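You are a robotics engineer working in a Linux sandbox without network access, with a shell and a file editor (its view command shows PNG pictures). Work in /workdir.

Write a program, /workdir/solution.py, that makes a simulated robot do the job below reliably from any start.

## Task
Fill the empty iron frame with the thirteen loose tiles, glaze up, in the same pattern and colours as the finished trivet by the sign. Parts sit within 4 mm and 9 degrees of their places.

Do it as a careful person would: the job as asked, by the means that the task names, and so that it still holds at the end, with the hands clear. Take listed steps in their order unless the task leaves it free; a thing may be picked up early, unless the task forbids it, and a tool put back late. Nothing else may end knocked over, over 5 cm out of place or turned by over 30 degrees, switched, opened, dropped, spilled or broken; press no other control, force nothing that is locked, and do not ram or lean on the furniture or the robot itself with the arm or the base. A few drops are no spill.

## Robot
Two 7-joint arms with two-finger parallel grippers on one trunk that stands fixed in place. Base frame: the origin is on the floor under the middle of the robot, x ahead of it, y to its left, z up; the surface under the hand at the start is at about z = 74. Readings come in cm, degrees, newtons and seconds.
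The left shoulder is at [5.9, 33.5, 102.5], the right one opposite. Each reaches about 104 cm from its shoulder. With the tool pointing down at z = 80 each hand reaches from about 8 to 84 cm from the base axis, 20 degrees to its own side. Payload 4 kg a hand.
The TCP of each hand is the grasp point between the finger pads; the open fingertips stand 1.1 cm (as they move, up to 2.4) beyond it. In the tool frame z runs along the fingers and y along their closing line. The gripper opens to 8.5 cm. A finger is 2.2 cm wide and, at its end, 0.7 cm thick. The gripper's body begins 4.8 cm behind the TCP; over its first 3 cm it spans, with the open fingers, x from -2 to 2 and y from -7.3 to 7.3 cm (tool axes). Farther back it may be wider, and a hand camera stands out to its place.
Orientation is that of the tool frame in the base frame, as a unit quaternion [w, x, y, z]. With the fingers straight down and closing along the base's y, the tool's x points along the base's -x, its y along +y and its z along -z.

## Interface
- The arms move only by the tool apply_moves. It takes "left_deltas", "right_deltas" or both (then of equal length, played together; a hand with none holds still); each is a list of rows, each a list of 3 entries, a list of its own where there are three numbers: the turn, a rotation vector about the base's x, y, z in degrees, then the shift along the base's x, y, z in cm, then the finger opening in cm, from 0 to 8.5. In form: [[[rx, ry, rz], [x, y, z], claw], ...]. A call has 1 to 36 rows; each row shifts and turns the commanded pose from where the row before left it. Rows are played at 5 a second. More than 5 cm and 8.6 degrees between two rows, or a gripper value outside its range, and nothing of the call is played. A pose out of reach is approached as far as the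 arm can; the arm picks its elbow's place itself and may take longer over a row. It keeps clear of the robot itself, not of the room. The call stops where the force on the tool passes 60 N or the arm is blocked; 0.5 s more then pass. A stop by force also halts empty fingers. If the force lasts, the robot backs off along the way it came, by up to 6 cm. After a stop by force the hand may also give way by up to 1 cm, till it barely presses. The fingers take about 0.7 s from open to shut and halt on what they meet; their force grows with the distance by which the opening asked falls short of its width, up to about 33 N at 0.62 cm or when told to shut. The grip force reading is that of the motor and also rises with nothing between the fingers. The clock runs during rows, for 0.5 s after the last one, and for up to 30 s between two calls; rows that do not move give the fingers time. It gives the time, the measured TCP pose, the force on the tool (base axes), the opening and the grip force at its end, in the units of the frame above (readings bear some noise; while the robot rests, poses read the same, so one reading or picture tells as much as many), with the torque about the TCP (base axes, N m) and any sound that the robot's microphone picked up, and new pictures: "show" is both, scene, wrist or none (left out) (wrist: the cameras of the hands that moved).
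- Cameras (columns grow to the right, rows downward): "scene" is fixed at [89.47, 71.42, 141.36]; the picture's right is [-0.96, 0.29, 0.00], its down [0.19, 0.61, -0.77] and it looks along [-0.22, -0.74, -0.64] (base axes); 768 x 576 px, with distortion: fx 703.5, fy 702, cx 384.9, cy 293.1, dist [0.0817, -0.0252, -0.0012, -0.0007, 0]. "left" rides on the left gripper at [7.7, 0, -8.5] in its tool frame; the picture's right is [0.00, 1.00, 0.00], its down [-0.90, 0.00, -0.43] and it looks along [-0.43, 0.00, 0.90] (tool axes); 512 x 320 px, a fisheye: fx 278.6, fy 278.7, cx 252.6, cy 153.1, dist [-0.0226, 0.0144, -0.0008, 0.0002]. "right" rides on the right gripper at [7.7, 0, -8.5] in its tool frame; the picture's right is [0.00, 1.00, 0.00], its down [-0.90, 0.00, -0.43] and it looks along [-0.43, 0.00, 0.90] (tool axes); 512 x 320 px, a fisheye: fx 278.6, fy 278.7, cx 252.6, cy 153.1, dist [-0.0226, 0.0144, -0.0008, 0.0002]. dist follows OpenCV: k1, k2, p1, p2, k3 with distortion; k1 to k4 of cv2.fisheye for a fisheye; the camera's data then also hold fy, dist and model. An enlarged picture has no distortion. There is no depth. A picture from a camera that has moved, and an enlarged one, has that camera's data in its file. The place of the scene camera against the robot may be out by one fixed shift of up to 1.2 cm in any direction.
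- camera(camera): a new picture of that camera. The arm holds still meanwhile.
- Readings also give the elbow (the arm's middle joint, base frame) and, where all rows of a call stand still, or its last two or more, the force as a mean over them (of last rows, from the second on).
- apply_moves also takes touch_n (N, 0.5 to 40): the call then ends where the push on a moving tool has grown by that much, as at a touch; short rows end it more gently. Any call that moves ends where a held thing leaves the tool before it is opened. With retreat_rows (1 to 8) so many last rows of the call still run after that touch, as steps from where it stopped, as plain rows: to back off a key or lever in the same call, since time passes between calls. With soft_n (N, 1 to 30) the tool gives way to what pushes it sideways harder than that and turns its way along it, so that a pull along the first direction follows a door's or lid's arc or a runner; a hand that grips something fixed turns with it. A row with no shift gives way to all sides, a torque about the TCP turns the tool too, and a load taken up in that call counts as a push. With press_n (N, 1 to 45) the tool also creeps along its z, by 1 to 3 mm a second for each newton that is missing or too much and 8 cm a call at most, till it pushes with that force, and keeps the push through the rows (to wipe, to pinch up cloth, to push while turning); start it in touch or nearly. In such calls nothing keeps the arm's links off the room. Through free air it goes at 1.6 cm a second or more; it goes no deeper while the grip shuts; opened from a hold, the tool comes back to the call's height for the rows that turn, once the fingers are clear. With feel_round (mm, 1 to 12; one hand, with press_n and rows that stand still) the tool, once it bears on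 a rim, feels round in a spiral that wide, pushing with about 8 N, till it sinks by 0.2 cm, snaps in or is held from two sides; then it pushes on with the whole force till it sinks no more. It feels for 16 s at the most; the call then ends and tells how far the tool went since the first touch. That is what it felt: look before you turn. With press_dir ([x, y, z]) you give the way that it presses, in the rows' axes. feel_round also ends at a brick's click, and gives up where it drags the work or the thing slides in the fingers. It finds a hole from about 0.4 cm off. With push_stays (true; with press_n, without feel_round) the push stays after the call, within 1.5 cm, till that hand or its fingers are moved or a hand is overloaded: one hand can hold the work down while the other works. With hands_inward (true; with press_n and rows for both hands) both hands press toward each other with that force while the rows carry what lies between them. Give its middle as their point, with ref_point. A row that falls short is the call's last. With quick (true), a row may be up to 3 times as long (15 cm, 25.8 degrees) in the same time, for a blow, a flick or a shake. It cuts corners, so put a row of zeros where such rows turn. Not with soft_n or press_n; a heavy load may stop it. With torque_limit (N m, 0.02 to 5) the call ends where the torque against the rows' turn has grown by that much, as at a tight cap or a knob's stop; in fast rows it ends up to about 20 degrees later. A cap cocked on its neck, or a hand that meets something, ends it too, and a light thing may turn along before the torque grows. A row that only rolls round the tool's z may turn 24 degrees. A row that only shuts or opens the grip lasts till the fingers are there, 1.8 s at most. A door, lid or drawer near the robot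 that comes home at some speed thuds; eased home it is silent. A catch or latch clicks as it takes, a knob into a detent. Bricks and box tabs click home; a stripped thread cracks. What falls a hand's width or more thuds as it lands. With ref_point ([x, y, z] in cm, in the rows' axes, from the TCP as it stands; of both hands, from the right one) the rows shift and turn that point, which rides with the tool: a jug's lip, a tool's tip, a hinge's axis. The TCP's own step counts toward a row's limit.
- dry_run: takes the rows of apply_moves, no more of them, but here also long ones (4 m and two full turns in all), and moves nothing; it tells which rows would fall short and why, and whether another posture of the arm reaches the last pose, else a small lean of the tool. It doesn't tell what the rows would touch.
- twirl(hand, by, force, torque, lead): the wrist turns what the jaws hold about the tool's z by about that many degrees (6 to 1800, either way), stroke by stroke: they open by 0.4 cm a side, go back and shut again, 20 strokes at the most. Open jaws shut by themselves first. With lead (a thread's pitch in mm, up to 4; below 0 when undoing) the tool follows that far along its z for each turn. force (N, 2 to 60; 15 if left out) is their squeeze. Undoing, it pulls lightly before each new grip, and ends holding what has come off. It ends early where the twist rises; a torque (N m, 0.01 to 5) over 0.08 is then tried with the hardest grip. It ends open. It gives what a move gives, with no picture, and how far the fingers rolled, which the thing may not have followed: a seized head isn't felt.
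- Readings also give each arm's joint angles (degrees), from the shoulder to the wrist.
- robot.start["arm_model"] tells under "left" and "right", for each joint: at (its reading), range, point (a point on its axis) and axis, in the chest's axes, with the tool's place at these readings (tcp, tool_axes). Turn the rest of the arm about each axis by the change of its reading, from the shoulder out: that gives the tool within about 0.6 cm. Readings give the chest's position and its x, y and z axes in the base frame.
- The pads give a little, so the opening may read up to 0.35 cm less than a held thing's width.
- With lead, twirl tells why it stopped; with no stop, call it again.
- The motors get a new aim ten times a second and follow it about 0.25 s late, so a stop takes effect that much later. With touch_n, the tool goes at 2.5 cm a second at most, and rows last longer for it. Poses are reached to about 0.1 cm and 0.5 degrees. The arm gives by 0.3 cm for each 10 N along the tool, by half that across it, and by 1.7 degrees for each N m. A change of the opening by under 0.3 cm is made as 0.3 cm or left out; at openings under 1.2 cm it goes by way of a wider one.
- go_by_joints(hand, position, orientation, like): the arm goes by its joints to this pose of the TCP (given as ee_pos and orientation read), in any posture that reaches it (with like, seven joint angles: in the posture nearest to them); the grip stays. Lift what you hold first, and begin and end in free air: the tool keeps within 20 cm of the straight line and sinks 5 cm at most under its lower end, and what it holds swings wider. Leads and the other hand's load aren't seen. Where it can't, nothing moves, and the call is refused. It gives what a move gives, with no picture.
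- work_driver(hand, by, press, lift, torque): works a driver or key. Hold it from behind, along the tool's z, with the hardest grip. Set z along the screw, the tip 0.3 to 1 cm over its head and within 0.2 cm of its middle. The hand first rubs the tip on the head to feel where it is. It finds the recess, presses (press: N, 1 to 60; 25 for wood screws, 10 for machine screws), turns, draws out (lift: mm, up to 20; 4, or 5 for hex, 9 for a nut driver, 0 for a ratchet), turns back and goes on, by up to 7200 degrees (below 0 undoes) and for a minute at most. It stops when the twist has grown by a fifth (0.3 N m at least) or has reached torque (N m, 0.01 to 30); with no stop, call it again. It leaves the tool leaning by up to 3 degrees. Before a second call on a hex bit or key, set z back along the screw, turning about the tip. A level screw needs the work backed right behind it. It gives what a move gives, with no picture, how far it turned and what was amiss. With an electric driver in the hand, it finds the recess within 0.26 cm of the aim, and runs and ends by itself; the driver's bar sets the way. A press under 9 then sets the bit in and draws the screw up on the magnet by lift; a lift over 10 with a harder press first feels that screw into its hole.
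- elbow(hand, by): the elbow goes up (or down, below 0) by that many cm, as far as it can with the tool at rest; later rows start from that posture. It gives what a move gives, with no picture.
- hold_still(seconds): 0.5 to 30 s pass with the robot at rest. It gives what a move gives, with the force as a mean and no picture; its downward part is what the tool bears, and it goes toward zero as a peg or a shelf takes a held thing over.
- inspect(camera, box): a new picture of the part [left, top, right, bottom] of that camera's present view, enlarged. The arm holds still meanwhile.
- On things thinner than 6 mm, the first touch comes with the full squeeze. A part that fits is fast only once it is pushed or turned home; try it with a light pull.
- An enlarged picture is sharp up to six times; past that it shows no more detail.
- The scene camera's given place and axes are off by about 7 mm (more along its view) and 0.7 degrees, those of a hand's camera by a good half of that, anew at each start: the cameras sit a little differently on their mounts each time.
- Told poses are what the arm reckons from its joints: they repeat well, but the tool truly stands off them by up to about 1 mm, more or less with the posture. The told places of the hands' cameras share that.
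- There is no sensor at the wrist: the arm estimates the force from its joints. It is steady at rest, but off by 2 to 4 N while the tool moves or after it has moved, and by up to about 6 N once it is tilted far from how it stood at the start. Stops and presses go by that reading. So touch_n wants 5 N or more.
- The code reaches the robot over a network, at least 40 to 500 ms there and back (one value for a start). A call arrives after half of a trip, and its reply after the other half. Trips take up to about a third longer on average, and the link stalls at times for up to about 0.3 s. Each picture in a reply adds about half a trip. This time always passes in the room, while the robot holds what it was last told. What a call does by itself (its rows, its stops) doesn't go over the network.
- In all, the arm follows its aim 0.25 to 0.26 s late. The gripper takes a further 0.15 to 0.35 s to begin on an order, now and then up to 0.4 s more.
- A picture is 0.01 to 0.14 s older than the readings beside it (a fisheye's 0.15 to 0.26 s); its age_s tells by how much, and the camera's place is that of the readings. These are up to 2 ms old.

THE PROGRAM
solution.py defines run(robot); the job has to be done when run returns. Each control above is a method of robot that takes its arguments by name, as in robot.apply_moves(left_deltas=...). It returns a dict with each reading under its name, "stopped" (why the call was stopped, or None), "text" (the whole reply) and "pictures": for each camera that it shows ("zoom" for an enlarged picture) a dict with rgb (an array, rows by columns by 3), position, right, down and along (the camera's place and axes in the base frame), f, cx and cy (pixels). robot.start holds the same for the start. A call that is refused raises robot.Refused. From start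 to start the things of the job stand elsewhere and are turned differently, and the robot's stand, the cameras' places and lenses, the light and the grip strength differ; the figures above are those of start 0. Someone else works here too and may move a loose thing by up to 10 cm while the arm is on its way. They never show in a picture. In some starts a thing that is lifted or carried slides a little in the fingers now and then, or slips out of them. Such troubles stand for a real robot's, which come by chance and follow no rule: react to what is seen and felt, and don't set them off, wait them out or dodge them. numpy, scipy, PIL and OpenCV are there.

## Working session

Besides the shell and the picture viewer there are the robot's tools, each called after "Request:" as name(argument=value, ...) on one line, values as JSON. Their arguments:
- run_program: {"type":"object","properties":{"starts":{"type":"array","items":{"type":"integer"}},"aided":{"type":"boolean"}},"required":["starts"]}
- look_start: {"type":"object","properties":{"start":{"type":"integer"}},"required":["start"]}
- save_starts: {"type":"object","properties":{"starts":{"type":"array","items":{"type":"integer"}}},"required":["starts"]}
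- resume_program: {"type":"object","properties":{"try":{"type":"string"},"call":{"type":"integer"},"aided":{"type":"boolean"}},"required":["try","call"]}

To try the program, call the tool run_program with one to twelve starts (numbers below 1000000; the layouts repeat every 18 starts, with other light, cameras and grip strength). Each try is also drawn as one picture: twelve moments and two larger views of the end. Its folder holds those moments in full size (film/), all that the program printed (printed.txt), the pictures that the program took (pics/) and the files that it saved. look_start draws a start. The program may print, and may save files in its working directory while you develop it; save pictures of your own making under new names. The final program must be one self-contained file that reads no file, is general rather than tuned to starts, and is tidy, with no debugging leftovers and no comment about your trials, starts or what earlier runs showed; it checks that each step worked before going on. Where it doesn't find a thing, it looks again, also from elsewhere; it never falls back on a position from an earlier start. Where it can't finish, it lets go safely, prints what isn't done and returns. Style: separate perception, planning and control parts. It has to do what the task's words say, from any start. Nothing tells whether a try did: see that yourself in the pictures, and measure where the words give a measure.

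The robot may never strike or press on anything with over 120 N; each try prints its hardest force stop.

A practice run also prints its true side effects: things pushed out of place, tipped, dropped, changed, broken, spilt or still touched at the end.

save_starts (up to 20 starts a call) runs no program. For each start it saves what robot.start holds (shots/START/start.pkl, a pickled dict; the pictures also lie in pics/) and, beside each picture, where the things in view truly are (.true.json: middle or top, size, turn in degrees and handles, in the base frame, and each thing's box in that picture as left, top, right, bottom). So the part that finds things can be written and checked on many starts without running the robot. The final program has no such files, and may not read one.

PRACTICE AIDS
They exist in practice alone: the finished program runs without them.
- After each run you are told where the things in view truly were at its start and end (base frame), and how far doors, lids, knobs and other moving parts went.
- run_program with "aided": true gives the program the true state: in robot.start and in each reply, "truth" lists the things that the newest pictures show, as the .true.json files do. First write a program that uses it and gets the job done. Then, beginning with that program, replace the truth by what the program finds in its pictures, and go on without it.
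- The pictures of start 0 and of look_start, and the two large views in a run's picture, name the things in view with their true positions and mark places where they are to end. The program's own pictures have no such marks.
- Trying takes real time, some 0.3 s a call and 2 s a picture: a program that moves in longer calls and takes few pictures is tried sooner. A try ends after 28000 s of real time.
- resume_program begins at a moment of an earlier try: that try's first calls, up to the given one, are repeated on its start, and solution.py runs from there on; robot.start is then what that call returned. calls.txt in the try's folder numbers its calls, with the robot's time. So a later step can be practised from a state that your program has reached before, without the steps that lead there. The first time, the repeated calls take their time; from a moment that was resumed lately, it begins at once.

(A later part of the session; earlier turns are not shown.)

```bash
cd /workdir; ls runs; cat runs/006*/printed.txt | cut -c1-200
```

```text
002_start0
003_start0
004_start0
005_start0
006_start1
006_start11
006_start12
006_start16
006_start2
006_start4
006_start6
006_start8
  [1] t=5.8 ['travel', 'run'] left [48.53, 19.98, 100.15] w=8.51 F=[-0.7, -2.1, -0.3] J=[35, 7, 12, 114, 13, 37, -32] 
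  [2] picture 0 ['run', 'run'] f=306.9
  [3] t=11.7 ['travel', 'run'] right [48.67, -16.99, 99.97] w=8.51 F=[-0.7, -0.4, 1.2] J=[38, 9, 11, 112, 15, 38, -37] 
  [4] picture 1 ['run', 'run'] f=306.0
  [5] t=14.0 ['travel', 'run'] right [72.66, -17.06, 99.99] w=8.51 F=[-0.5, -0.5, -0.2] J=[20, 37, 8, 67, 2, 52, -17] 
  [6] picture 2 ['run', 'run'] f=305.7
  [7] t=16.6 ['travel', 'run'] left [72.62, 19.96, 99.92] w=8.51 F=[-1.3, -1.1, 1.5] J=[18, 36, 9, 70, 0, 50, -12] 
  [8] picture 3 ['run', 'run'] f=305.8
  [9] t=19.5 ['travel', 'run'] right [44.93, -34.95, 100.06] w=8.51 F=[0.8, 0.8, -0.3] J=[2, 14, 6, 99, -2, 67, 5] 
  [10] t=21.6 ['travel', 'run'] left [57.32, 7.83, 86.42] w=8.51 F=[-1.1, -0.5, 1.3] J=[26, 34, 0, 100, 2, 26, -4] 
  [11] picture 4 ['run', 'run'] f=473.2
  [12] t=25.6 ['travel', 'run'] left [59.63, 21.95, 81.64] w=8.51 F=[-2.2, 0.1, 0.5] J=[27, 47, 27, 84, -25, 54, -72] 
  [13] picture 5 ['run', 'run'] f=931.3
  [14] t=29.1 ['travel', 'run'] left [58.51, 27.25, 86.58] w=8.51 F=[-0.7, 0.9, 0.3] J=[1, 29, -5, 113, 2, 13, 3] 
  [15] picture 6 ['run', 'run'] f=1235.8
  [16] t=31.3 ['travel', 'run'] left [59.07, 19.02, 80.04] w=8.51 F=[-1.4, -0.2, 1.9] J=[14, 47, -1, 83, 1, 50, -5] 
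  [17] picture 7 ['run', 'run'] f=849.9
  [18] t=34.8 ['travel', 'run'] left [59.54, 22.02, 81.65] w=8.51 F=[-0.7, -1.9, 0.6] J=[-2, 48, -25, 82, 23, 55, 72] 
  [19] picture 8 ['run', 'run'] f=932.1
  [1] t=5.9 ['travel', 'run'] left [48.61, 20.04, 99.97] w=8.53 F=[0.9, 2.8, 2.5] J=[15, 8, -9, 114, 18, 37, -37] 
  [2] picture 0 ['run', 'run'] f=305.8
  [3] t=12.4 ['travel', 'run'] right [48.72, -16.97, 100.02] w=8.53 F=[0.9, 0.3, 0.2] J=[45, 9, 20, 112, 12, 38, -35] 
  [4] picture 1 ['run', 'run'] f=306.1
  [5] t=15.4 ['travel', 'run'] right [72.56, -16.97, 99.99] w=8.53 F=[1.4, 0.1, 0.8] J=[24, 37, 14, 68, -3, 51, -13] 
  [6] picture 2 ['run', 'run'] f=305.8
  [7] t=18.5 ['travel', 'run'] left [72.61, 20.02, 100.02] w=8.53 F=[2.3, 2.1, 0.9] J=[9, 36, -8, 69, 14, 51, -21] 
  [8] picture 3 ['run', 'run'] f=305.8
  [9] t=22.1 ['travel', 'run'] right [45.02, -35.01, 99.98] w=8.53 F=[0.5, 0.9, 1.3] J=[7, 14, 14, 100, -4, 66, 7] 
  [10] t=24.7 ['travel', 'run'] left [56.34, 6.71, 86.39] w=8.53 F=[1.7, 2.7, 2.5] J=[19, 35, -14, 99, 21, 28, -21] 
  [11] picture 4 ['run', 'run'] f=470.7
  [12] t=29.2 ['travel', 'run'] left [54.98, 17.46, 81.65] w=8.53 F=[0.5, 0.1, 0.7] J=[25, 42, 12, 91, -11, 48, -89] 
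  [13] picture 5 ['run', 'run'] f=931.3
  [14] t=33.4 ['travel', 'run'] left [53.88, 22.71, 86.52] w=8.53 F=[-0.5, 1.3, 0.6] J=[7, 26, -7, 120, 23, 10, -24] 
  [15] picture 6 ['run', 'run'] f=1238.6
  [16] t=35.9 ['travel', 'run'] left [54.5, 14.52, 80.12] w=8.53 F=[0.4, 0.1, 0.4] J=[11, 46, -17, 89, 16, 48, -24] 
  [17] picture 7 ['run', 'run'] f=849.9
  [18] t=40.0 ['travel', 'run'] left [54.99, 17.58, 81.49] w=8.53 F=[1.1, 0.5, 0.2] J=[-5, 49, -40, 90, 36, 54, 54] 
  [19] picture 8 ['run', 'run'] f=924.2
  [1] t=6.0 ['travel', 'run'] left [48.53, 20.04, 100.07] w=8.52 F=[-0.2, 1.9, 1.7] J=[40, 7, 19, 114, 12, 37, -30] 
  [2] picture 0 ['run', 'run'] f=306.9
  [3] t=12.7 ['travel', 'run'] right [48.71, -17.0, 100.12] w=8.52 F=[-0.6, 1.3, 3.9] J=[30, 9, 3, 111, 18, 39, -40] 
  [4] picture 1 ['run', 'run'] f=307.1
  [5] t=15.8 ['travel', 'run'] right [72.6, -17.06, 100.08] w=8.52 F=[-0.3, 1.9, 2.6] J=[17, 37, 1, 68, 8, 51, -20] 
  [6] picture 2 ['run', 'run'] f=306.9
  [7] t=19.1 ['travel', 'run'] left [72.62, 20.02, 100.06] w=8.52 F=[-0.6, 1.1, 0.4] J=[21, 36, 14, 70, -4, 50, -9] 
  [8] picture 3 ['run', 'run'] f=306.9
  [9] t=22.8 ['travel', 'run'] right [44.94, -34.92, 100.01] w=8.52 F=[0.4, 2.4, -0.1] J=[-4, 14, 0, 99, 0, 67, 3] 
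  [10] t=25.4 ['travel', 'run'] left [57.8, 8.09, 86.4] w=8.52 F=[0.7, 1.8, -1.0] J=[27, 35, 2, 99, -3, 27, 2] 
  [11] picture 4 ['run', 'run'] f=470.9
  [12] t=30.1 ['travel', 'run'] left [60.74, 25.65, 81.6] w=8.52 F=[0.7, 0.1, 0.9] J=[25, 49, 32, 82, -28, 57, -66] 
  [13] picture 5 ['run', 'run'] f=931.3
  [14] t=34.5 ['travel', 'run'] left [59.69, 30.91, 86.72] w=8.52 F=[1.1, 1.0, 0.9] J=[-4, 30, -5, 111, -7, 15, 16] 
  [15] picture 6 ['run', 'run'] f=1260.1
  [16] t=37.1 ['travel', 'run'] left [60.22, 22.63, 80.04] w=8.52 F=[0.4, 2.7, 1.6] J=[14, 47, 6, 82, -5, 50, 3] 
  [17] picture 7 ['run', 'run'] f=849.9
  [18] t=41.4 ['travel', 'run'] left [60.86, 25.66, 81.63] w=8.52 F=[0.6, 0.1, 0.1] J=[-3, 48, -19, 80, 17, 54, 80] 
  [19] picture 8 ['run', 'run'] f=931.3
  [1] t=5.8 ['travel', 'run'] left [48.59, 19.9, 99.88] w=8.51 F=[1.3, -1.5, -1.2] J=[39, 7, 17, 114, 12, 36, -31] 
  [2] picture 0 ['run', 'run'] f=304.6
  [3] t=11.6 ['travel', 'run'] right [48.57, -17.03, 100.13] w=8.51 F=[-1.2, 0.0, -2.0] J=[27, 9, -1, 112, 19, 39, -41] 
  [4] picture 1 ['run', 'run'] f=308.0
  [5] t=14.1 ['travel', 'run'] right [72.63, -17.12, 100.05] w=8.51 F=[0.2, 0.8, -0.4] J=[15, 37, -2, 67, 10, 52, -22] 
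  [6] picture 2 ['run', 'run'] f=306.9
  [7] t=16.6 ['travel', 'run'] left [72.54, 19.96, 100.04] w=8.51 F=[0.1, -1.8, -1.2] J=[20, 36, 13, 70, -3, 50, -10] 
  [8] picture 3 ['run', 'run'] f=307.1
  [9] t=19.4 ['travel', 'run'] right [44.98, -35.0, 99.93] w=8.51 F=[0.0, 1.0, -0.5] J=[-6, 14, -4, 99, 1, 67, 2] 
  [10] t=21.6 ['travel', 'run'] left [60.35, 6.62, 86.35] w=8.51 F=[3.5, 0.4, 0.2] J=[28, 38, 2, 92, -1, 30, 0] 
  [11] picture 4 ['run', 'run'] f=470.7
  [12] t=25.5 ['travel', 'run'] left [58.38, 18.73, 81.63] w=8.51 F=[1.3, -1.0, 0.0] J=[33, 47, 31, 85, -28, 55, -74] 
  [13] picture 5 ['run', 'run'] f=937.7
  [14] t=29.0 ['travel', 'run'] left [57.32, 23.84, 86.57] w=8.51 F=[1.5, -0.4, 1.1] J=[11, 28, 1, 114, -1, 13, 0] 
  [15] picture 6 ['run', 'run'] f=1245.6
  [16] t=30.8 ['travel', 'run'] left [57.87, 15.72, 80.08] w=8.51 F=[0.1, 3.4, 0.5] J=[20, 47, 2, 83, -2, 50, -6] 
  [17] picture 7 ['run', 'run'] f=845.9
  [18] t=34.3 ['travel', 'run'] left [58.37, 18.56, 81.59] w=8.51 F=[0.4, 0.2, -1.2] J=[3, 48, -22, 83, 20, 54, 70] 
  [19] picture 8 ['run', 'run'] f=930.5
  [1] t=5.8 ['travel', 'run'] left [48.62, 19.96, 100.11] w=8.51 F=[0.3, 1.1, -0.5] J=[20, 7, -4, 114, 17, 37, -35] 
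  [2] picture 0 ['run', 'run'] f=307.1
  [3] t=11.7 ['travel', 'run'] right [48.63, -17.02, 100.01] w=8.51 F=[-0.3, 0.2, -0.6] J=[40, 9, 14, 112, 15, 38, -38] 
  [4] picture 1 ['run', 'run'] f=305.8
  [5] t=14.1 ['travel', 'run'] right [72.58, -17.09, 99.93] w=8.51 F=[0.1, 0.0, -0.6] J=[22, 37, 10, 68, 1, 51, -16] 
  [6] picture 2 ['run', 'run'] f=305.7
  [7] t=16.4 ['travel', 'run'] left [72.59, 20.05, 100.11] w=8.51 F=[-0.7, 0.9, 0.2] J=[12, 36, -4, 69, 10, 51, -19] 
  [8] picture 3 ['run', 'run'] f=306.9
  [9] t=19.4 ['travel', 'run'] right [45.0, -34.95, 100.08] w=8.51 F=[1.8, 2.3, 0.7] J=[3, 14, 8, 99, -2, 67, 6] 
  [10] t=21.6 ['travel', 'run'] left [60.23, 6.54, 86.32] w=8.51 F=[-0.4, 0.9, 0.3] J=[19, 38, -11, 92, 14, 30, -12] 
  [11] picture 4 ['run', 'run'] f=470.9
  [12] t=25.5 ['travel', 'run'] left [53.1, 16.19, 81.59] w=8.51 F=[1.8, 0.9, -0.4] J=[30, 41, 18, 94, -16, 48, -86] 
  [13] picture 5 ['run', 'run'] f=931.3
  [14] t=29.1 ['travel', 'run'] left [51.96, 21.47, 86.69] w=8.51 F=[0.5, 1.3, -1.4] J=[13, 24, -3, 122, 20, 9, -24] 
  [15] picture 6 ['run', 'run'] f=1248.5
  [16] t=31.0 ['travel', 'run'] left [52.56, 13.25, 80.07] w=8.51 F=[1.0, 1.2, -0.5] J=[16, 43, -11, 93, 11, 45, -22] 
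  [17] picture 7 ['run', 'run'] f=850.5
  [18] t=34.6 ['travel', 'run'] left [53.09, 16.26, 81.58] w=8.51 F=[2.0, 1.3, -0.7] J=[-1, 46, -35, 92, 32, 52, 54] 
  [19] picture 8 ['run', 'run'] f=925.8
  [1] t=5.9 ['travel', 'run'] left [48.62, 19.99, 100.12] w=8.53 F=[-1.8, -0.7, 0.7] J=[31, 7, 8, 114, 14, 37, -32] 
  [2] picture 0 ['run', 'run'] f=307.1
  [3] t=12.6 ['travel', 'run'] right [48.72, -17.15, 99.98] w=8.53 F=[0.5, -0.9, -0.6] J=[31, 9, 4, 112, 18, 38, -39] 
  [4] picture 1 ['run', 'run'] f=306.0
  [5] t=15.6 ['travel', 'run'] right [72.58, -17.02, 100.02] w=8.53 F=[1.0, -0.5, -0.5] J=[17, 37, 2, 68, 7, 52, -19] 
  [6] picture 2 ['run', 'run'] f=305.8
  [7] t=18.5 ['travel', 'run'] left [72.65, 19.95, 100.05] w=8.53 F=[-2.9, -0.1, -0.6] J=[17, 36, 6, 69, 2, 50, -14] 
  [8] picture 3 ['run', 'run'] f=306.9
  [9] t=22.1 ['travel', 'run'] right [45.07, -35.02, 100.0] w=8.53 F=[0.0, -0.3, -0.8] J=[-3, 14, 0, 99, 0, 67, 3] 
  [10] t=24.5 ['travel', 'run'] left [57.0, 8.13, 86.39] w=8.53 F=[-1.1, -2.5, 0.6] J=[24, 34, -3, 100, 5, 26, -6] 
  [11] picture 4 ['run', 'run'] f=472.9
  [12] t=29.1 ['travel', 'run'] left [53.82, 19.63, 81.67] w=8.53 F=[-3.1, 0.4, -0.8] J=[32, 42, 26, 95, -23, 48, -76] 
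  [13] picture 5 ['run', 'run'] f=931.3
  [14] t=33.3 ['travel', 'run'] left [52.7, 24.9, 86.57] w=8.53 F=[-1.9, -1.0, -1.4] J=[7, 24, -3, 122, 8, 9, -7] 
  [15] picture 6 ['run', 'run'] f=1247.1
  [16] t=35.9 ['travel', 'run'] left [53.23, 16.67, 80.07] w=8.53 F=[-1.8, -0.4, -0.8] J=[16, 42, -4, 94, 4, 44, -12] 
  [17] picture 7 ['run', 'run'] f=844.6
  [18] t=40.0 ['travel', 'run'] left [53.89, 19.57, 81.61] w=8.53 F=[-2.3, -1.4, -1.3] J=[-2, 44, -28, 93, 26, 49, 62] 
  [19] picture 8 ['run', 'run'] f=931.3
  [1] t=5.8 ['travel', 'run'] left [48.67, 20.05, 99.97] w=8.51 F=[0.1, 1.0, 0.7] J=[32, 7, 10, 114, 14, 37, -32] 
  [2] picture 0 ['run', 'run'] f=304.6
  [3] t=11.8 ['travel', 'run'] right [48.45, -17.02, 100.16] w=8.51 F=[1.6, -1.1, -0.5] J=[36, 8, 8, 112, 17, 38, -39] 
  [4] picture 1 ['run', 'run'] f=308.0
  [5] t=14.5 ['travel', 'run'] right [72.64, -17.03, 99.98] w=8.51 F=[2.4, -2.1, 0.1] J=[19, 37, 5, 68, 4, 51, -18] 
  [6] picture 2 ['run', 'run'] f=306.0
  [7] t=16.9 ['travel', 'run'] left [72.63, 20.05, 99.99] w=8.51 F=[-0.2, 1.0, 0.6] J=[17, 36, 7, 70, 2, 50, -13] 
  [8] picture 3 ['run', 'run'] f=306.9
  [9] t=19.9 ['travel', 'run'] right [44.96, -35.03, 99.94] w=8.51 F=[1.0, -1.0, 1.9] J=[0, 14, 4, 99, -1, 67, 4] 
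  [10] t=22.1 ['travel', 'run'] left [57.86, 8.95, 86.41] w=8.51 F=[1.7, 0.7, 0.9] J=[22, 35, -3, 99, 4, 26, -3] 
  [11] picture 4 ['run', 'run'] f=472.9
  [12] t=26.2 ['travel', 'run'] left [63.04, 30.41, 81.63] w=8.51 F=[0.7, 1.1, 1.6] J=[16, 50, 25, 78, -22, 58, -66] 
  [13] picture 5 ['run', 'run'] f=937.7
  [14] t=29.9 ['travel', 'run'] left [61.94, 35.55, 86.6] w=8.51 F=[0.0, 0.8, 0.8] J=[-15, 33, -12, 106, -1, 17, 17] 
  [15] picture 6 ['run', 'run'] f=1235.8
  [16] t=31.9 ['travel', 'run'] left [62.54, 27.39, 80.1] w=8.51 F=[-0.5, 0.0, 1.0] J=[4, 49, -2, 78, 2, 53, 3] 
  [17] picture 7 ['run', 'run'] f=851.2
  [18] t=35.5 ['travel', 'run'] left [63.22, 30.3, 81.49] w=8.51 F=[0.4, -1.2, 0.4] J=[-10, 51, -25, 76, 23, 58, 81] 
  [19] picture 8 ['run', 'run'] f=925.0
  [1] t=6.0 ['travel', 'run'] left [48.53, 19.89, 99.99] w=8.52 F=[2.4, -0.3, -0.8] J=[23, 7, 0, 114, 16, 37, -34] 
  [2] picture 0 ['run', 'run'] f=305.6
  [3] t=12.7 ['travel', 'run'] right [48.43, -17.1, 100.1] w=8.52 F=[1.2, 1.7, -0.1] J=[31, 8, 3, 112, 18, 38, -40] 
  [4] picture 1 ['run', 'run'] f=306.7
  [5] t=16.0 ['travel', 'run'] right [72.63, -17.05, 100.01] w=8.52 F=[1.0, 1.1, -0.4] J=[17, 37, 1, 68, 8, 52, -20] 
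  [6] picture 2 ['run', 'run'] f=305.8
  [7] t=19.3 ['travel', 'run'] left [72.64, 20.04, 100.04] w=8.52 F=[1.2, -1.2, -1.7] J=[15, 36, 2, 69, 6, 50, -16] 
  [8] picture 3 ['run', 'run'] f=307.2
  [9] t=23.0 ['travel', 'run'] right [44.96, -34.95, 100.1] w=8.52 F=[0.3, -0.3, -0.7] J=[-4, 14, -1, 99, 0, 67, 3] 
  [10] t=25.5 ['travel', 'run'] left [58.88, 7.82, 86.41] w=8.52 F=[2.0, 0.0, -3.2] J=[21, 36, -6, 96, 8, 28, -8] 
  [11] picture 4 ['run', 'run'] f=473.2
  [12] t=30.2 ['travel', 'run'] left [54.12, 19.68, 81.62] w=8.52 F=[0.2, -1.9, -3.5] J=[29, 42, 22, 94, -20, 48, -79] 
  [13] picture 5 ['run', 'run'] f=932.1
  [14] t=34.5 ['travel', 'run'] left [53.03, 25.04, 86.53] w=8.52 F=[1.5, 0.4, -3.1] J=[6, 24, -4, 122, 11, 9, -11] 
  [15] picture 6 ['run', 'run'] f=1242.8
  [16] t=37.3 ['travel', 'run'] left [53.6, 16.7, 80.1] w=8.52 F=[2.5, -0.6, -2.8] J=[14, 43, -7, 93, 7, 44, -14] 
  [17] picture 7 ['run', 'run'] f=849.2
  [18] t=41.6 ['travel', 'run'] left [54.05, 19.73, 81.58] w=8.52 F=[2.6, 0.4, -2.7] J=[-3, 45, -31, 93, 28, 50, 61] 
  [19] picture 8 ['run', 'run'] f=931.3
```

```bash
cd /workdir && ls && cat src/a_geometry.py
```

```text
dev.py
e2.py
e3.py
e4.py
explib.py
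geo.py
geo2.py
geo3.py
mont.py
pics
rec.py
runs
shots
solution.py
src
start0
t1.py
tmp
"""Fill the empty iron frame with the thirteen loose tiles, in the pattern of the finished trivet.

Lengths are in cm and angles in degrees. A pose is a 4 x 4 matrix in the base frame.
The file has five parts: geometry, perception, planning, control and the job itself.
"""
import itertools
from dataclasses import dataclass, field

import cv2
import numpy as np
from scipy.ndimage import gaussian_filter1d, maximum_filter, maximum_filter1d
from scipy.optimize import least_squares, linear_sum_assignment
from scipy.spatial.transform import Rotation

# ======================================================================================
# Geometry: poses, the parts and the hand
# ======================================================================================


def rigid(rotation=None, position=(0.0, 0.0, 0.0)):
    pose = np.eye(4)
    if rotation is not None:
        pose[:3, :3] = rotation
    pose[:3, 3] = position
    return pose


def turn(rotation_vector):
    return Rotation.from_rotvec(rotation_vector, degrees=True).as_matrix()


def turn_vector(rotation):
    return Rotation.from_matrix(rotation).as_rotvec(degrees=True)


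def flat_pose(x, y, z, yaw):
    return rigid(turn([0, 0, yaw]), (x, y, z))


def shifted(pose, shift):
    return rigid(pose[:3, :3], pose[:3, 3] + shift)


def raised(pose, height):
    return shifted(pose, [0.0, 0.0, height])


def transform(pose, points):
    return np.asarray(points, float) @ pose[:3, :3].T + pose[:3, 3]


def yaw_of(pose):
    return np.degrees(np.arctan2(pose[1, 0] - pose[0, 1], pose[0, 0] + pose[1, 1]))


def tilt_of(pose):
    return np.degrees(np.arccos(np.clip(pose[2, 2], -1.0, 1.0)))


def levelled(pose, z):
    return flat_pose(pose[0, 3], pose[1, 3], z, yaw_of(pose))


def wrap(angle, period=360.0):
    return (angle + period / 2) % period - period / 2


def apart(pose, other):
    """Horizontal distance between two poses."""
    return float(np.linalg.norm(pose[:2, 3] - other[:2, 3]))


def polar(radius, angle):
    return radius * np.array([np.cos(np.radians(angle)), np.sin(np.radians(angle))])


def at_height(points, z):
    return np.column_stack([points, np.full(len(points), z)])


def inset(outline, distance):
    """A counter-clockwise outline with each side moved inward."""
    sides = np.roll(outline, -1, axis=0) - outline
    inward = sides[:, ::-1] * [-1, 1] / np.linalg.norm(sides, axis=1)[:, None]
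    before = np.roll(inward, 1, axis=0)
    return outline + distance * (inward + before) / (1 + (inward * before).sum(axis=1))[:, None]


# The pattern is an eight-fold rosette in a square. Heights count from the table.
PATTERN_HALF = 7.0
STAR_RADIUS = 2.8
JOINT = 0.12
TILE_HEIGHT = 1.6
GLAZE_HEIGHT, GLAZE_BEVEL = 0.2, 0.05
FRAME_HALF, RIM_WIDTH = 7.56, 0.5
FRAME_UNDERSIDE, FRAME_FLOOR, FRAME_RIM = 1.0, 1.4, 2.3
MOSAIC_TOP = FRAME_FLOOR + TILE_HEIGHT


class Shape:
    """A flat part, with its origin in its top face. `upper` and `lower` are its two sharpest rims."""

    def __init__(self, name, outline, upper, band, period, spacing):
        self.name, self.outline, self.period = name, outline, period
        self.upper, self.lower = at_height(upper, 0.0), at_height(outline, -band)
        self.radius = np.linalg.norm(outline, axis=1).max()
        marks = []
        for start, end, low in zip(self.upper, np.roll(self.upper, -1, axis=0), self.lower):
            length = np.linalg.norm(end - start)
            along = (end - start) / length
            count = max(2, int(length / spacing))
            for place in 0.12 + (np.arange(count) + 0.5) * (length - 0.24) / count:
                point = start + place * along
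                marks.append((point, low + along * ((point - low) @ along), along, (length - 0.24) / count))
        self.upper_marks, self.lower_marks, self.mark_directions, self.mark_lengths = map(np.array, zip(*marks))


def tile_shape(name, cell, origin, period):
    outline = inset(np.array(cell), JOINT / 2) - origin
    return Shape(name, outline, inset(outline, GLAZE_BEVEL), GLAZE_HEIGHT, period, 0.4)


def square(half):
    return half * np.array([[1.0, 1.0], [-1.0, 1.0], [-1.0, -1.0], [1.0, -1.0]])


NOTCH_RATIO = np.cos(np.pi / 4) / np.cos(np.pi / 8)
PETAL_ORIGIN, CORNER_ORIGIN = np.array([4.45, 0.0]), np.array([4.8, 4.8])
STAR = tile_shape("star", [polar(STAR_RADIUS * (1 if k % 2 else NOTCH_RATIO), 22.5 * k) for k in range(16)], 0.0, 45)
PETAL = tile_shape("petal", [polar(STAR_RADIUS * NOTCH_RATIO, 0), polar(STAR_RADIUS, -22.5),
                             polar(PATTERN_HALF * NOTCH_RATIO, -22.5), polar(PATTERN_HALF, 0),
                             polar(PATTERN_HALF * NOTCH_RATIO, 22.5), polar(STAR_RADIUS, 22.5)], PETAL_ORIGIN, 360)
CORNER = tile_shape("corner", [(PATTERN_HALF, PATTERN_HALF), polar(PATTERN_HALF, 90),
                               polar(PATTERN_HALF * NOTCH_RATIO, 67.5), polar(PATTERN_HALF, 45),
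                               polar(PATTERN_HALF * NOTCH_RATIO, 22.5), polar(PATTERN_HALF, 0)], CORNER_ORIGIN, 360)
FRAME = Shape("frame", square(FRAME_HALF), square(FRAME_HALF), FRAME_RIM - FRAME_UNDERSIDE, 90, 0.8)
TILE_SHAPES = (CORNER, STAR, PETAL)


def place_in_frame(origin, yaw):
    return flat_pose(0, 0, MOSAIC_TOP - FRAME_RIM, yaw) @ flat_pose(*origin, 0, 0)


PAD_HALF = 1.1
CAMERA_IN_TOOL = rigid(turn([0, -25.45, 0]) @ turn([0, 0, 90]), (7.7, 0.0, -8.5))


def fingertip_depth(opening):
    """How far the fingertips stand beyond the TCP."""
    return float(np.interp(opening, [0, 2, 3, 4, 5, 6, 8.5], [2.37, 2.36, 2.33, 2.22, 2.08, 1.87, 1.05]))


def tool_rotation(heading, lean):
    """Fingers down and closing level; `heading` is the camera's side, toward which the fingers lean."""
    return turn([0, 0, heading]) @ turn([0, -lean, 0]) @ turn([180, 0, 0])


def heading_of(tool):
    return np.degrees(np.arctan2(tool[0, 1], -tool[1, 1]))


def hand_boxes(opening):
    """Boxes (low corner, high corner) in the tool frame that hold the fingers and the gripper's body."""
    tip, gap = fingertip_depth(opening), opening / 2
    boxes = [((-3.8, -4.3, -14.0), (3.8, 4.3, -6.5)), ((-2.0, -7.3, -9.0), (2.0, 7.3, -4.8))]
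    for x, inner, outer, near, far in ((1.15, gap + 0.05, gap + 0.8, tip - 4.0, tip),
                                       (1.2, gap + 0.6, gap + 1.5, tip - 4.0, tip - 1.2),
                                       (2.0, max(gap - 0.7, 0.0), gap + 3.0, -7.0, tip - 3.6),
                                       (1.5, gap + 2.0, min(gap + 5.0, 7.3), -7.0, tip - 5.0)):
        boxes += [((-x, inner, near), (x, outer, far)), ((-x, -outer, near), (x, -inner, far))]
    return np.array(boxes)
```

```bash
cd /workdir && cat src/b_perception.py src/d_control.py rec.py dev.py mont.py
```

```text
# ======================================================================================
# Perception
# ======================================================================================

# Spread of a first guess along x, y, z (cm) and about them (degrees).
LYING = (1.0, 1.0, 0.02, 0.05, 0.05, 10.0)
LEVEL = (1.0, 1.0, 0.1, 0.1, 0.1, 10.0)
FREE = (1.0, 1.0, 1.0, 10.0, 10.0, 10.0)


class View:
    """An enlarged picture of a hand's camera, with the camera's corrected pose."""

    def __init__(self, picture, mount, opening):
        axes = np.column_stack([picture[name] for name in ("right", "down", "along")])
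        self.told = rigid(Rotation.from_matrix(axes).as_matrix(), picture["position"])
        self.pose = self.told @ mount
        self.focal, self.centre = picture["f"], np.array([picture["cx"], picture["cy"]])
        self.rgb = np.asarray(picture["rgb"], np.float32)
        self.opening = opening

    def project(self, points, pose=None):
        pose = self.pose if pose is None else pose
        local = (points - pose[:3, 3]) @ pose[:3, :3]
        return self.centre + self.focal * local[..., :2] / np.maximum(local[..., 2:], 1e-3)

    def pixels_per_cm(self, point):
        return self.focal / max((point - self.pose[:3, 3]) @ self.pose[:3, 2], 1.0)

    def sample(self, pixels, image=None):
        image = self.rgb if image is None else image
        return cv2.remap(image, pixels.astype(np.float32), None, cv2.INTER_LINEAR, borderMode=cv2.BORDER_REPLICATE)

    def sees(self, points):
        """Which points lie in the picture and are not behind the hand."""
        pixels = self.project(points)
        inside = np.all((pixels > 3) & (pixels < np.array(self.rgb.shape[1::-1]) - 4), axis=1)
        to_tool = CAMERA_IN_TOOL @ np.linalg.inv(self.told)
        eye = transform(to_tool, self.pose[:3, 3])
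        rays = transform(to_tool, points) - eye + 1e-9
        cuts = (hand_boxes(self.opening)[None] - eye) / rays[:, None, None]
        enter, leave = cuts.min(axis=2).max(axis=2), cuts.max(axis=2).min(axis=2)
        return inside & ~((enter < leave) & (enter < 1) & (leave > 0)).any(axis=1)

    def from_above(self, origin, size, z, step):
        """The level plane at height z as a picture whose columns run along x and rows along y."""
        columns, rows = np.meshgrid(np.arange(size[0]), np.arange(size[1]))
        points = np.dstack([origin[0] + step * columns, origin[1] + step * rows, np.full(rows.shape, z)])
        shrink = step * self.pixels_per_cm(points[size[1] // 2, size[0] // 2])
        return self.sample(self.project(points), cv2.GaussianBlur(self.rgb, (0, 0), max(0.4 * shrink, 0.3)))


@dataclass
class Fit:
    """A shape laid over a picture: `support` is the share of its visible outline that lies on edges."""
    shape: Shape
    pose: np.ndarray
    support: float
    seen: float
    colour: str = None


def edge_offsets(view, shape, pose, reach):
    """For each mark on the outline: its point, outward normal, the best edge along it, and that edge's strength."""
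    upper, lower = transform(pose, shape.upper_marks), transform(pose, shape.lower_marks)
    half_runs = shape.mark_directions @ pose[:3, :3].T * shape.mark_lengths[:, None] / 2
    runs = (view.project(upper + half_runs) - view.project(upper - half_runs)) / 2
    normals = runs[:, ::-1] * [-1, 1] / np.maximum(np.linalg.norm(runs, axis=1), 1e-6)[:, None]
    bands = ((view.project(lower) - view.project(upper)) * normals).sum(axis=1).clip(0.0, 60.0)
    if shape is FRAME:
        upper, bands = np.where(bands[:, None] > 0, lower, upper), np.zeros(len(bands))

    scale = view.pixels_per_cm(pose[:3, 3])
    span, inner = int(2 * max(reach * scale, 1.5)), int(2 * max(0.15 * scale, 2.0))
    lead, extra = span + inner + 12, int(2 * bands.max()) + 6
    steps = np.arange(-lead, span + extra + 1) / 2
    pixels = (view.project(upper)[:, None, None] + steps[None, None, :, None] * normals[:, None, None]
              + np.linspace(-1, 1, 7)[None, :, None, None] * runs[:, None, None])
    profiles = view.sample(pixels.reshape(-1, len(steps), 2)).reshape(len(upper), 7, len(steps), 3).mean(axis=1)
    slopes = gaussian_filter1d(profiles, 1.4, axis=1, order=1) * 2 / (profiles.mean(axis=2, keepdims=True) + 40)
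    slopes = np.maximum(slopes.sum(axis=2), 0) / 1.7 if shape is FRAME else np.linalg.norm(slopes, axis=2)
    edges = slopes / (slopes + 0.15)

    window = np.arange(lead - span, lead + span + 1)
    response = edges[:, window]
    if shape is not FRAME:
        second = np.array([np.interp(window + 2 * band, np.arange(len(steps)), row) for band, row in zip(bands, edges)])
        clutter = maximum_filter1d(edges, inner, axis=1)[:, window - 7 - inner // 2]
        response = (response + second - clutter) / 2
    response = response - 0.03 * np.linspace(-1, 1, len(window)) ** 2
    best = response[:, 1:-1].argmax(axis=1) + 1
    before, peak, after = (response[np.arange(len(best)), best + k] for k in (-1, 0, 1))
    fraction = ((after - before) / (2 * np.maximum(2 * peak - before - after, 1e-6))).clip(-1, 1)
    is_peak = (peak >= before) & (peak >= after)
    return upper, normals, steps[window[best]] + fraction / 2, np.where(is_peak, peak, 0.0)


def fit_outline(view, shape, guess, spread, reach=0.3):
    """Move a shape from a guess, at most about `reach` away, until its outline lies on the picture's edges."""
    pose, prior = guess.copy(), np.diag(1 / np.array(spread) ** 2)
    for width in (reach, 0.6 * reach, 0.3 * reach, 0.06, 0.04):
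        points, normals, offsets, strengths = edge_offsets(view, shape, pose, width)
        visible = view.sees(points)
        usable = visible & (strengths > 0.12)
        scale = view.pixels_per_cm(pose[:3, 3])
        moves = [np.eye(3)[k] for k in range(3)] + [np.cross(np.radians(np.eye(3)[k]), points - pose[:3, 3])
                                                    for k in range(3)]
        jacobian = np.column_stack([((view.project(points + 0.01 * move) - view.project(points)) * normals).sum(axis=1)
                                    for move in moves]) / 0.01
        drift = np.concatenate([pose[:3, 3] - guess[:3, 3], turn_vector(pose[:3, :3] @ guess[:3, :3].T)])
        step, tolerance = np.zeros(6), max(0.02 * scale, 0.8)
        for cutoff in np.geomspace(max(width * scale, tolerance), tolerance, 6):
            weights = usable / (1 + ((offsets - jacobian @ step) / cutoff) ** 2) ** 2 / tolerance ** 2
            step = np.linalg.solve((jacobian.T * weights) @ jacobian + prior,
                                   (jacobian.T * weights) @ offsets - prior @ drift)
        pose = rigid(turn(step[3:]) @ pose[:3, :3], pose[:3, 3] + step[:3])
    on_edge = usable & (np.abs(offsets - jacobian @ step) < 1.5 * tolerance)
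    return Fit(shape, pose, on_edge.sum() / max(visible.sum(), 1), visible.mean())


def edge_directions(image):
    """Edge strength (0 to 1) at each pixel, as a complex number that turns twice as fast as the edge."""
    level = cv2.GaussianBlur(image.mean(axis=2), (0, 0), 1.5)[..., None] + 40
    slope = (cv2.Sobel(image, -1, 1, 0) + 1j * cv2.Sobel(image, -1, 0, 1)) / (8 * level)
    tensor = (slope ** 2).sum(axis=2)
    directions = tensor / (np.abs(tensor) + 0.12 ** 2)
    return cv2.GaussianBlur(np.dstack([directions.real, directions.imag]).astype(np.float32), (0, 0), 0.7)


def match_outline(view, shape, centre, radius, z, step, yaws=None):
    """Level poses within about `radius` of `centre` where the shape's outline meets edges, best first."""
    margin = int(shape.radius / step) + 2
    count = 2 * int(radius / step) + 1
    origin = np.asarray(centre[:2]) - step * (count // 2 + margin)
    directions = edge_directions(view.from_above(origin, (count + 2 * margin,) * 2, z, step))
    across, diagonal = np.ascontiguousarray(directions[..., 0]), np.ascontiguousarray(directions[..., 1])
    if yaws is None:
        yaws = np.linspace(0, shape.period, int(np.radians(shape.period) * shape.radius / step / 1.5), endpoint=False)
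    best, best_yaw = np.full((count, count), -1.0, np.float32), np.zeros((count, count))
    for yaw in yaws:
        cells = np.rint(shape.upper_marks[:, :2] @ turn([0, 0, yaw])[:2, :2].T / step).astype(int) + margin
        angles = 2 * (np.arctan2(shape.mark_directions[:, 1], shape.mark_directions[:, 0]) + np.radians(yaw + 90))
        score = np.zeros((count, count), np.float32)
        for (column, row), cos, sin in zip(cells, np.cos(angles) / len(cells), np.sin(angles) / len(cells)):
            part = np.s_[row:row + count, column:column + count]
            score += np.float32(cos) * across[part] + np.float32(sin) * diagonal[part]
        better = score > best
        best[better], best_yaw[better] = score[better], yaw
    rows, columns = np.nonzero((best == maximum_filter(best, int(1.5 / step) | 1)) & (best > 0.3))
    return [(best[row, column], flat_pose(*(origin + step * (np.array([column, row]) + margin)), z, best_yaw[row, column]))
            for _, row, column in sorted(zip(-best[rows, columns], rows, columns))]


def face_colours(view, shape, pose):
    """The picture's colours at the visible points of a grid on a tile's top face."""
    grid = np.mgrid[-5:5:0.3, -5:5:0.3].reshape(2, -1).T
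    contour = inset(shape.outline, 0.3).astype(np.float32)
    points = transform(pose, at_height(grid[[cv2.pointPolygonTest(contour, point, False) > 0 for point in grid]], 0.0))
    points = points[view.sees(points)]
    return view.sample(view.project(points)[None])[0] if len(points) else np.zeros((0, 3), np.float32)


# ======================================================================================
# Control
# ======================================================================================

MAX_ROWS = 36
ROW_TURN = 8.0


class Setback(Exception):
    """A step did not work; the job goes on from a fresh look at the table."""


class Arm:
    """One arm with its gripper and camera."""

    def __init__(self, robot, side):
        self.robot, self.side = robot, side
        self.lens = robot.start["pictures"][side]
        self.mount = np.eye(4)
        self.read(robot.start)
        self.claw = min(self.opening, 8.5)

    def read(self, reply):
        w, x, y, z = reply[f"{self.side}_orientation"]
        self.tool = rigid(Rotation.from_quat([x, y, z, w]).as_matrix(), reply[f"{self.side}_ee_pos"])
        self.opening = reply[f"{self.side}_width"]

    def unwound_heading(self, tool):
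        """The heading, counted so that the wrist never turns through its stop."""
        middle = -25.0 if self.side == "left" else 25.0
        return middle + wrap(heading_of(tool) - middle)

    def rows_between(self, start, goal, stride):
        first, last = self.unwound_heading(start), self.unwound_heading(goal)
        bearing = turn([0, 0, -first]) @ start[:3, :3]
        swing = turn_vector(turn([0, 0, -last]) @ goal[:3, :3] @ bearing.T)
        shift = goal[:3, 3] - start[:3, 3]
        count = int(max(1, np.ceil(np.linalg.norm(shift) / stride),
                        np.ceil(np.linalg.norm(np.abs(swing) + [0, 0, abs(last - first)]) / ROW_TURN)))
        rotations = [turn([0, 0, first + part * (last - first)]) @ turn(part * swing) @ bearing
                     for part in np.linspace(0, 1, count + 1)]
        return [[turn_vector(after @ before.T).tolist(), (shift / count).tolist(), self.claw]
                for before, after in zip(rotations, rotations[1:])]

    def still_rows(self, count):
        return [[[0.0, 0.0, 0.0], [0.0, 0.0, 0.0], self.claw]] * count

    def play(self, rows, **options):
        """Play rows; tells why the robot stopped, or None."""
        for first in range(0, len(rows), MAX_ROWS):
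            reply = self.robot.apply_moves(**{f"{self.side}_deltas": rows[first:first + MAX_ROWS]}, **options)
            self.read(reply)
            if reply["stopped"]:
                return reply["stopped"]
        return None

    def travel(self, *waypoints, stride=4.0, claw=None):
        """Go through free air along straight lines, and come to rest."""
        self.claw = self.claw if claw is None else float(claw)
        rows = [row for start, goal in zip((self.tool,) + waypoints, waypoints)
                for row in self.rows_between(start, goal, stride)]
        stopped = self.play(rows + self.still_rows(2))
        if stopped:
            raise Setback(f"the {self.side} arm was stopped: {stopped}")
        if np.linalg.norm(self.tool[:3, 3] - waypoints[-1][:3, 3]) > 1.5:
            raise Setback(f"the {self.side} arm fell short of its goal")

    def feel_to(self, goal, stride=0.4, force=7.0):
        """Go slowly to a pose; tells whether it got there without being stopped."""
        return self.play(self.rows_between(self.tool, goal, stride) + self.still_rows(1), touch_n=force) is None

    def set_claw(self, opening):
        self.claw = float(np.clip(opening, 0.0, 8.5))
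        self.play(self.still_rows(2))

    def look(self, point, radius):
        """An enlarged picture of what lies within `radius` of a point."""
        local = transform(np.linalg.inv(self.tool @ CAMERA_IN_TOOL @ self.mount), point)
        ends = (local[:2] + [[-radius, 0.0], [radius, 0.0]]) / max(local[2], 3.0)
        lengths = np.maximum(np.linalg.norm(ends, axis=1, keepdims=True), 1e-6)
        pixels = self.lens["f"] * ends * np.arctan(lengths) / lengths + [self.lens["cx"], self.lens["cy"]]
        size = np.array(self.lens["rgb"].shape[1::-1])
        low = np.clip(pixels.min(axis=0) - [0, 8], 0, size - 16)
        high = np.clip(pixels.max(axis=0) + [0, 8], low + 16, size)
        reply = self.robot.inspect(camera=self.side, box=[int(edge) for edge in (*low, *high)])
        return View(reply["pictures"]["zoom"], self.mount, self.opening)




import pickle as _pickle
class _Recorder:
    def __init__(self, robot):
        self._r=robot; self.start=robot.start; self.Refused=robot.Refused; self.shots=[]; self.last=robot.start; self.n=0
    def __getattr__(self, name):
        def call(**kw):
            import sys
            rep=getattr(self._r,name)(**kw); self.n+=1
            f=sys._getframe(1); chain=[]
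            while f and len(chain)<5: chain.append(f.f_code.co_name); f=f.f_back
            if name=='inspect':
                p=dict(rep['pictures']['zoom']); p.update(cam=kw['camera'],box=kw['box'],call=self.n,chain=chain,truth=rep.get('truth'),prev={k:v for k,v in self.last.items() if k not in('pictures','truth','text')})
                arm=sys._getframe(1).f_locals.get('self'); p['mount']=getattr(arm,'mount',None)
                p['rgb']=cv2.imencode('.png',p['rgb'])[1]
                with open('shots.pkl','ab') as out: _pickle.dump(p,out)
                print(f'  [{self.n}] picture {len(self.shots)} {chain[1:3]} f={p["f"]}'); self.shots.append(1)
            else:
                self.last=rep
                side='left' if 'left_deltas' in kw or kw.get('hand')=='left' else 'right'
                notes=[l for l in rep['text'].split('\n') if not l.startswith(('left_','right_','chest','clock')) and 'joints allow' not in l]
                print(f'  [{self.n}] t={rep.get("clock")} {chain[1:3]} {side} {rep.get(side+"_ee_pos")} w={rep.get(side+"_width")} F={rep.get(side+"_wrist_force")} J={np.round(rep.get(side+"_joint angles",[])).astype(int).tolist()}', ' | '.join(n[:150] for n in notes))
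            return rep
        return call
_run=run
def run(robot):
    _run(_Recorder(robot))
import pickle,cv2,numpy as np,glob,time,json
np.set_printoptions(precision=2,suppress=True,linewidth=170)
exec(''.join(open(f).read() for f in sorted(glob.glob('/workdir/src/[a-e]_*.py'))))
from mont import mont
def draw(view,fits,scale=1):
    im=cv2.resize(view.rgb[:,:,::-1].astype(np.uint8),None,fx=scale,fy=scale,interpolation=cv2.INTER_CUBIC)
    for f in fits:
        for marks,c in ((f.shape.upper_marks,(0,0,255)),(f.shape.lower_marks,(0,255,255))):
            P=transform(f.pose,marks); v=view.sees(P)
            for p,ok in zip(view.project(P),v):
                cv2.circle(im,tuple((((p+.5)*scale-.5)*16).clip(-1e5,1e5).round().astype(int)),14,c if ok else (255,0,255),-1,cv2.LINE_AA,4)
    return im
def desc(p): return '(%.2f %.2f %.2f yaw %.1f tilt %.1f)'%(*p[:3,3],yaw_of(p),tilt_of(p))
def truth_pose(t):
    n=t['name']; sh=FRAME if ('frame' in n or 'trivet' in n) else STAR if 'star' in n else PETAL if 'petal' in n else CORNER if 'corner' in n else None
    if sh is None: return None,None
    c=(sh.outline.max(0)+sh.outline.min(0))/2
    z=t['foot_top_z'][0]+FRAME_RIM if sh is FRAME else t['centre'][2]+.8
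    return sh,flat_pose(*t['centre'][:2],z,t['yaw'])@flat_pose(*-c,0,0)
def load(run):
    out=[]
    with open(glob.glob(f'/workdir/runs/{run}*')[0]+'/shots.pkl','rb') as f:
        while True:
            try: p=pickle.load(f)
            except EOFError: break
            p['rgb']=cv2.imdecode(p['rgb'],1); out.append(p)
    return out
def view_of(s,mount=None):
    return View(s,s['mount'] if mount is None else mount,s['prev'][s['cam']+'_width'])
import sys,cv2,numpy as np
def mont(files,out,cols=2,w=None):
    ims=[cv2.imread(f) if isinstance(f,str) else f for f in files]
    if w: ims=[cv2.resize(i,(w,int(i.shape[0]*w/i.shape[1])),interpolation=cv2.INTER_AREA if w<i.shape[1] else cv2.INTER_CUBIC) for i in ims]
    H=max(i.shape[0] for i in ims);W=max(i.shape[1] for i in ims)
    rows=(len(ims)+cols-1)//cols
    m=np.zeros((rows*H,cols*W,3),np.uint8)
    for k,i in enumerate(ims):
        r,c=divmod(k,cols); m[r*H:r*H+i.shape[0],c*W:c*W+i.shape[1]]=i
        if isinstance(files[k],str): cv2.putText(m,files[k].split('/')[-1],(c*W+4,r*H+14),0,0.45,(0,0,255),1)
    cv2.imwrite(out,m)
if __name__=='__main__':
    mont(sys.argv[4:],sys.argv[1],int(sys.argv[2]),int(sys.argv[3]) or None)
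```

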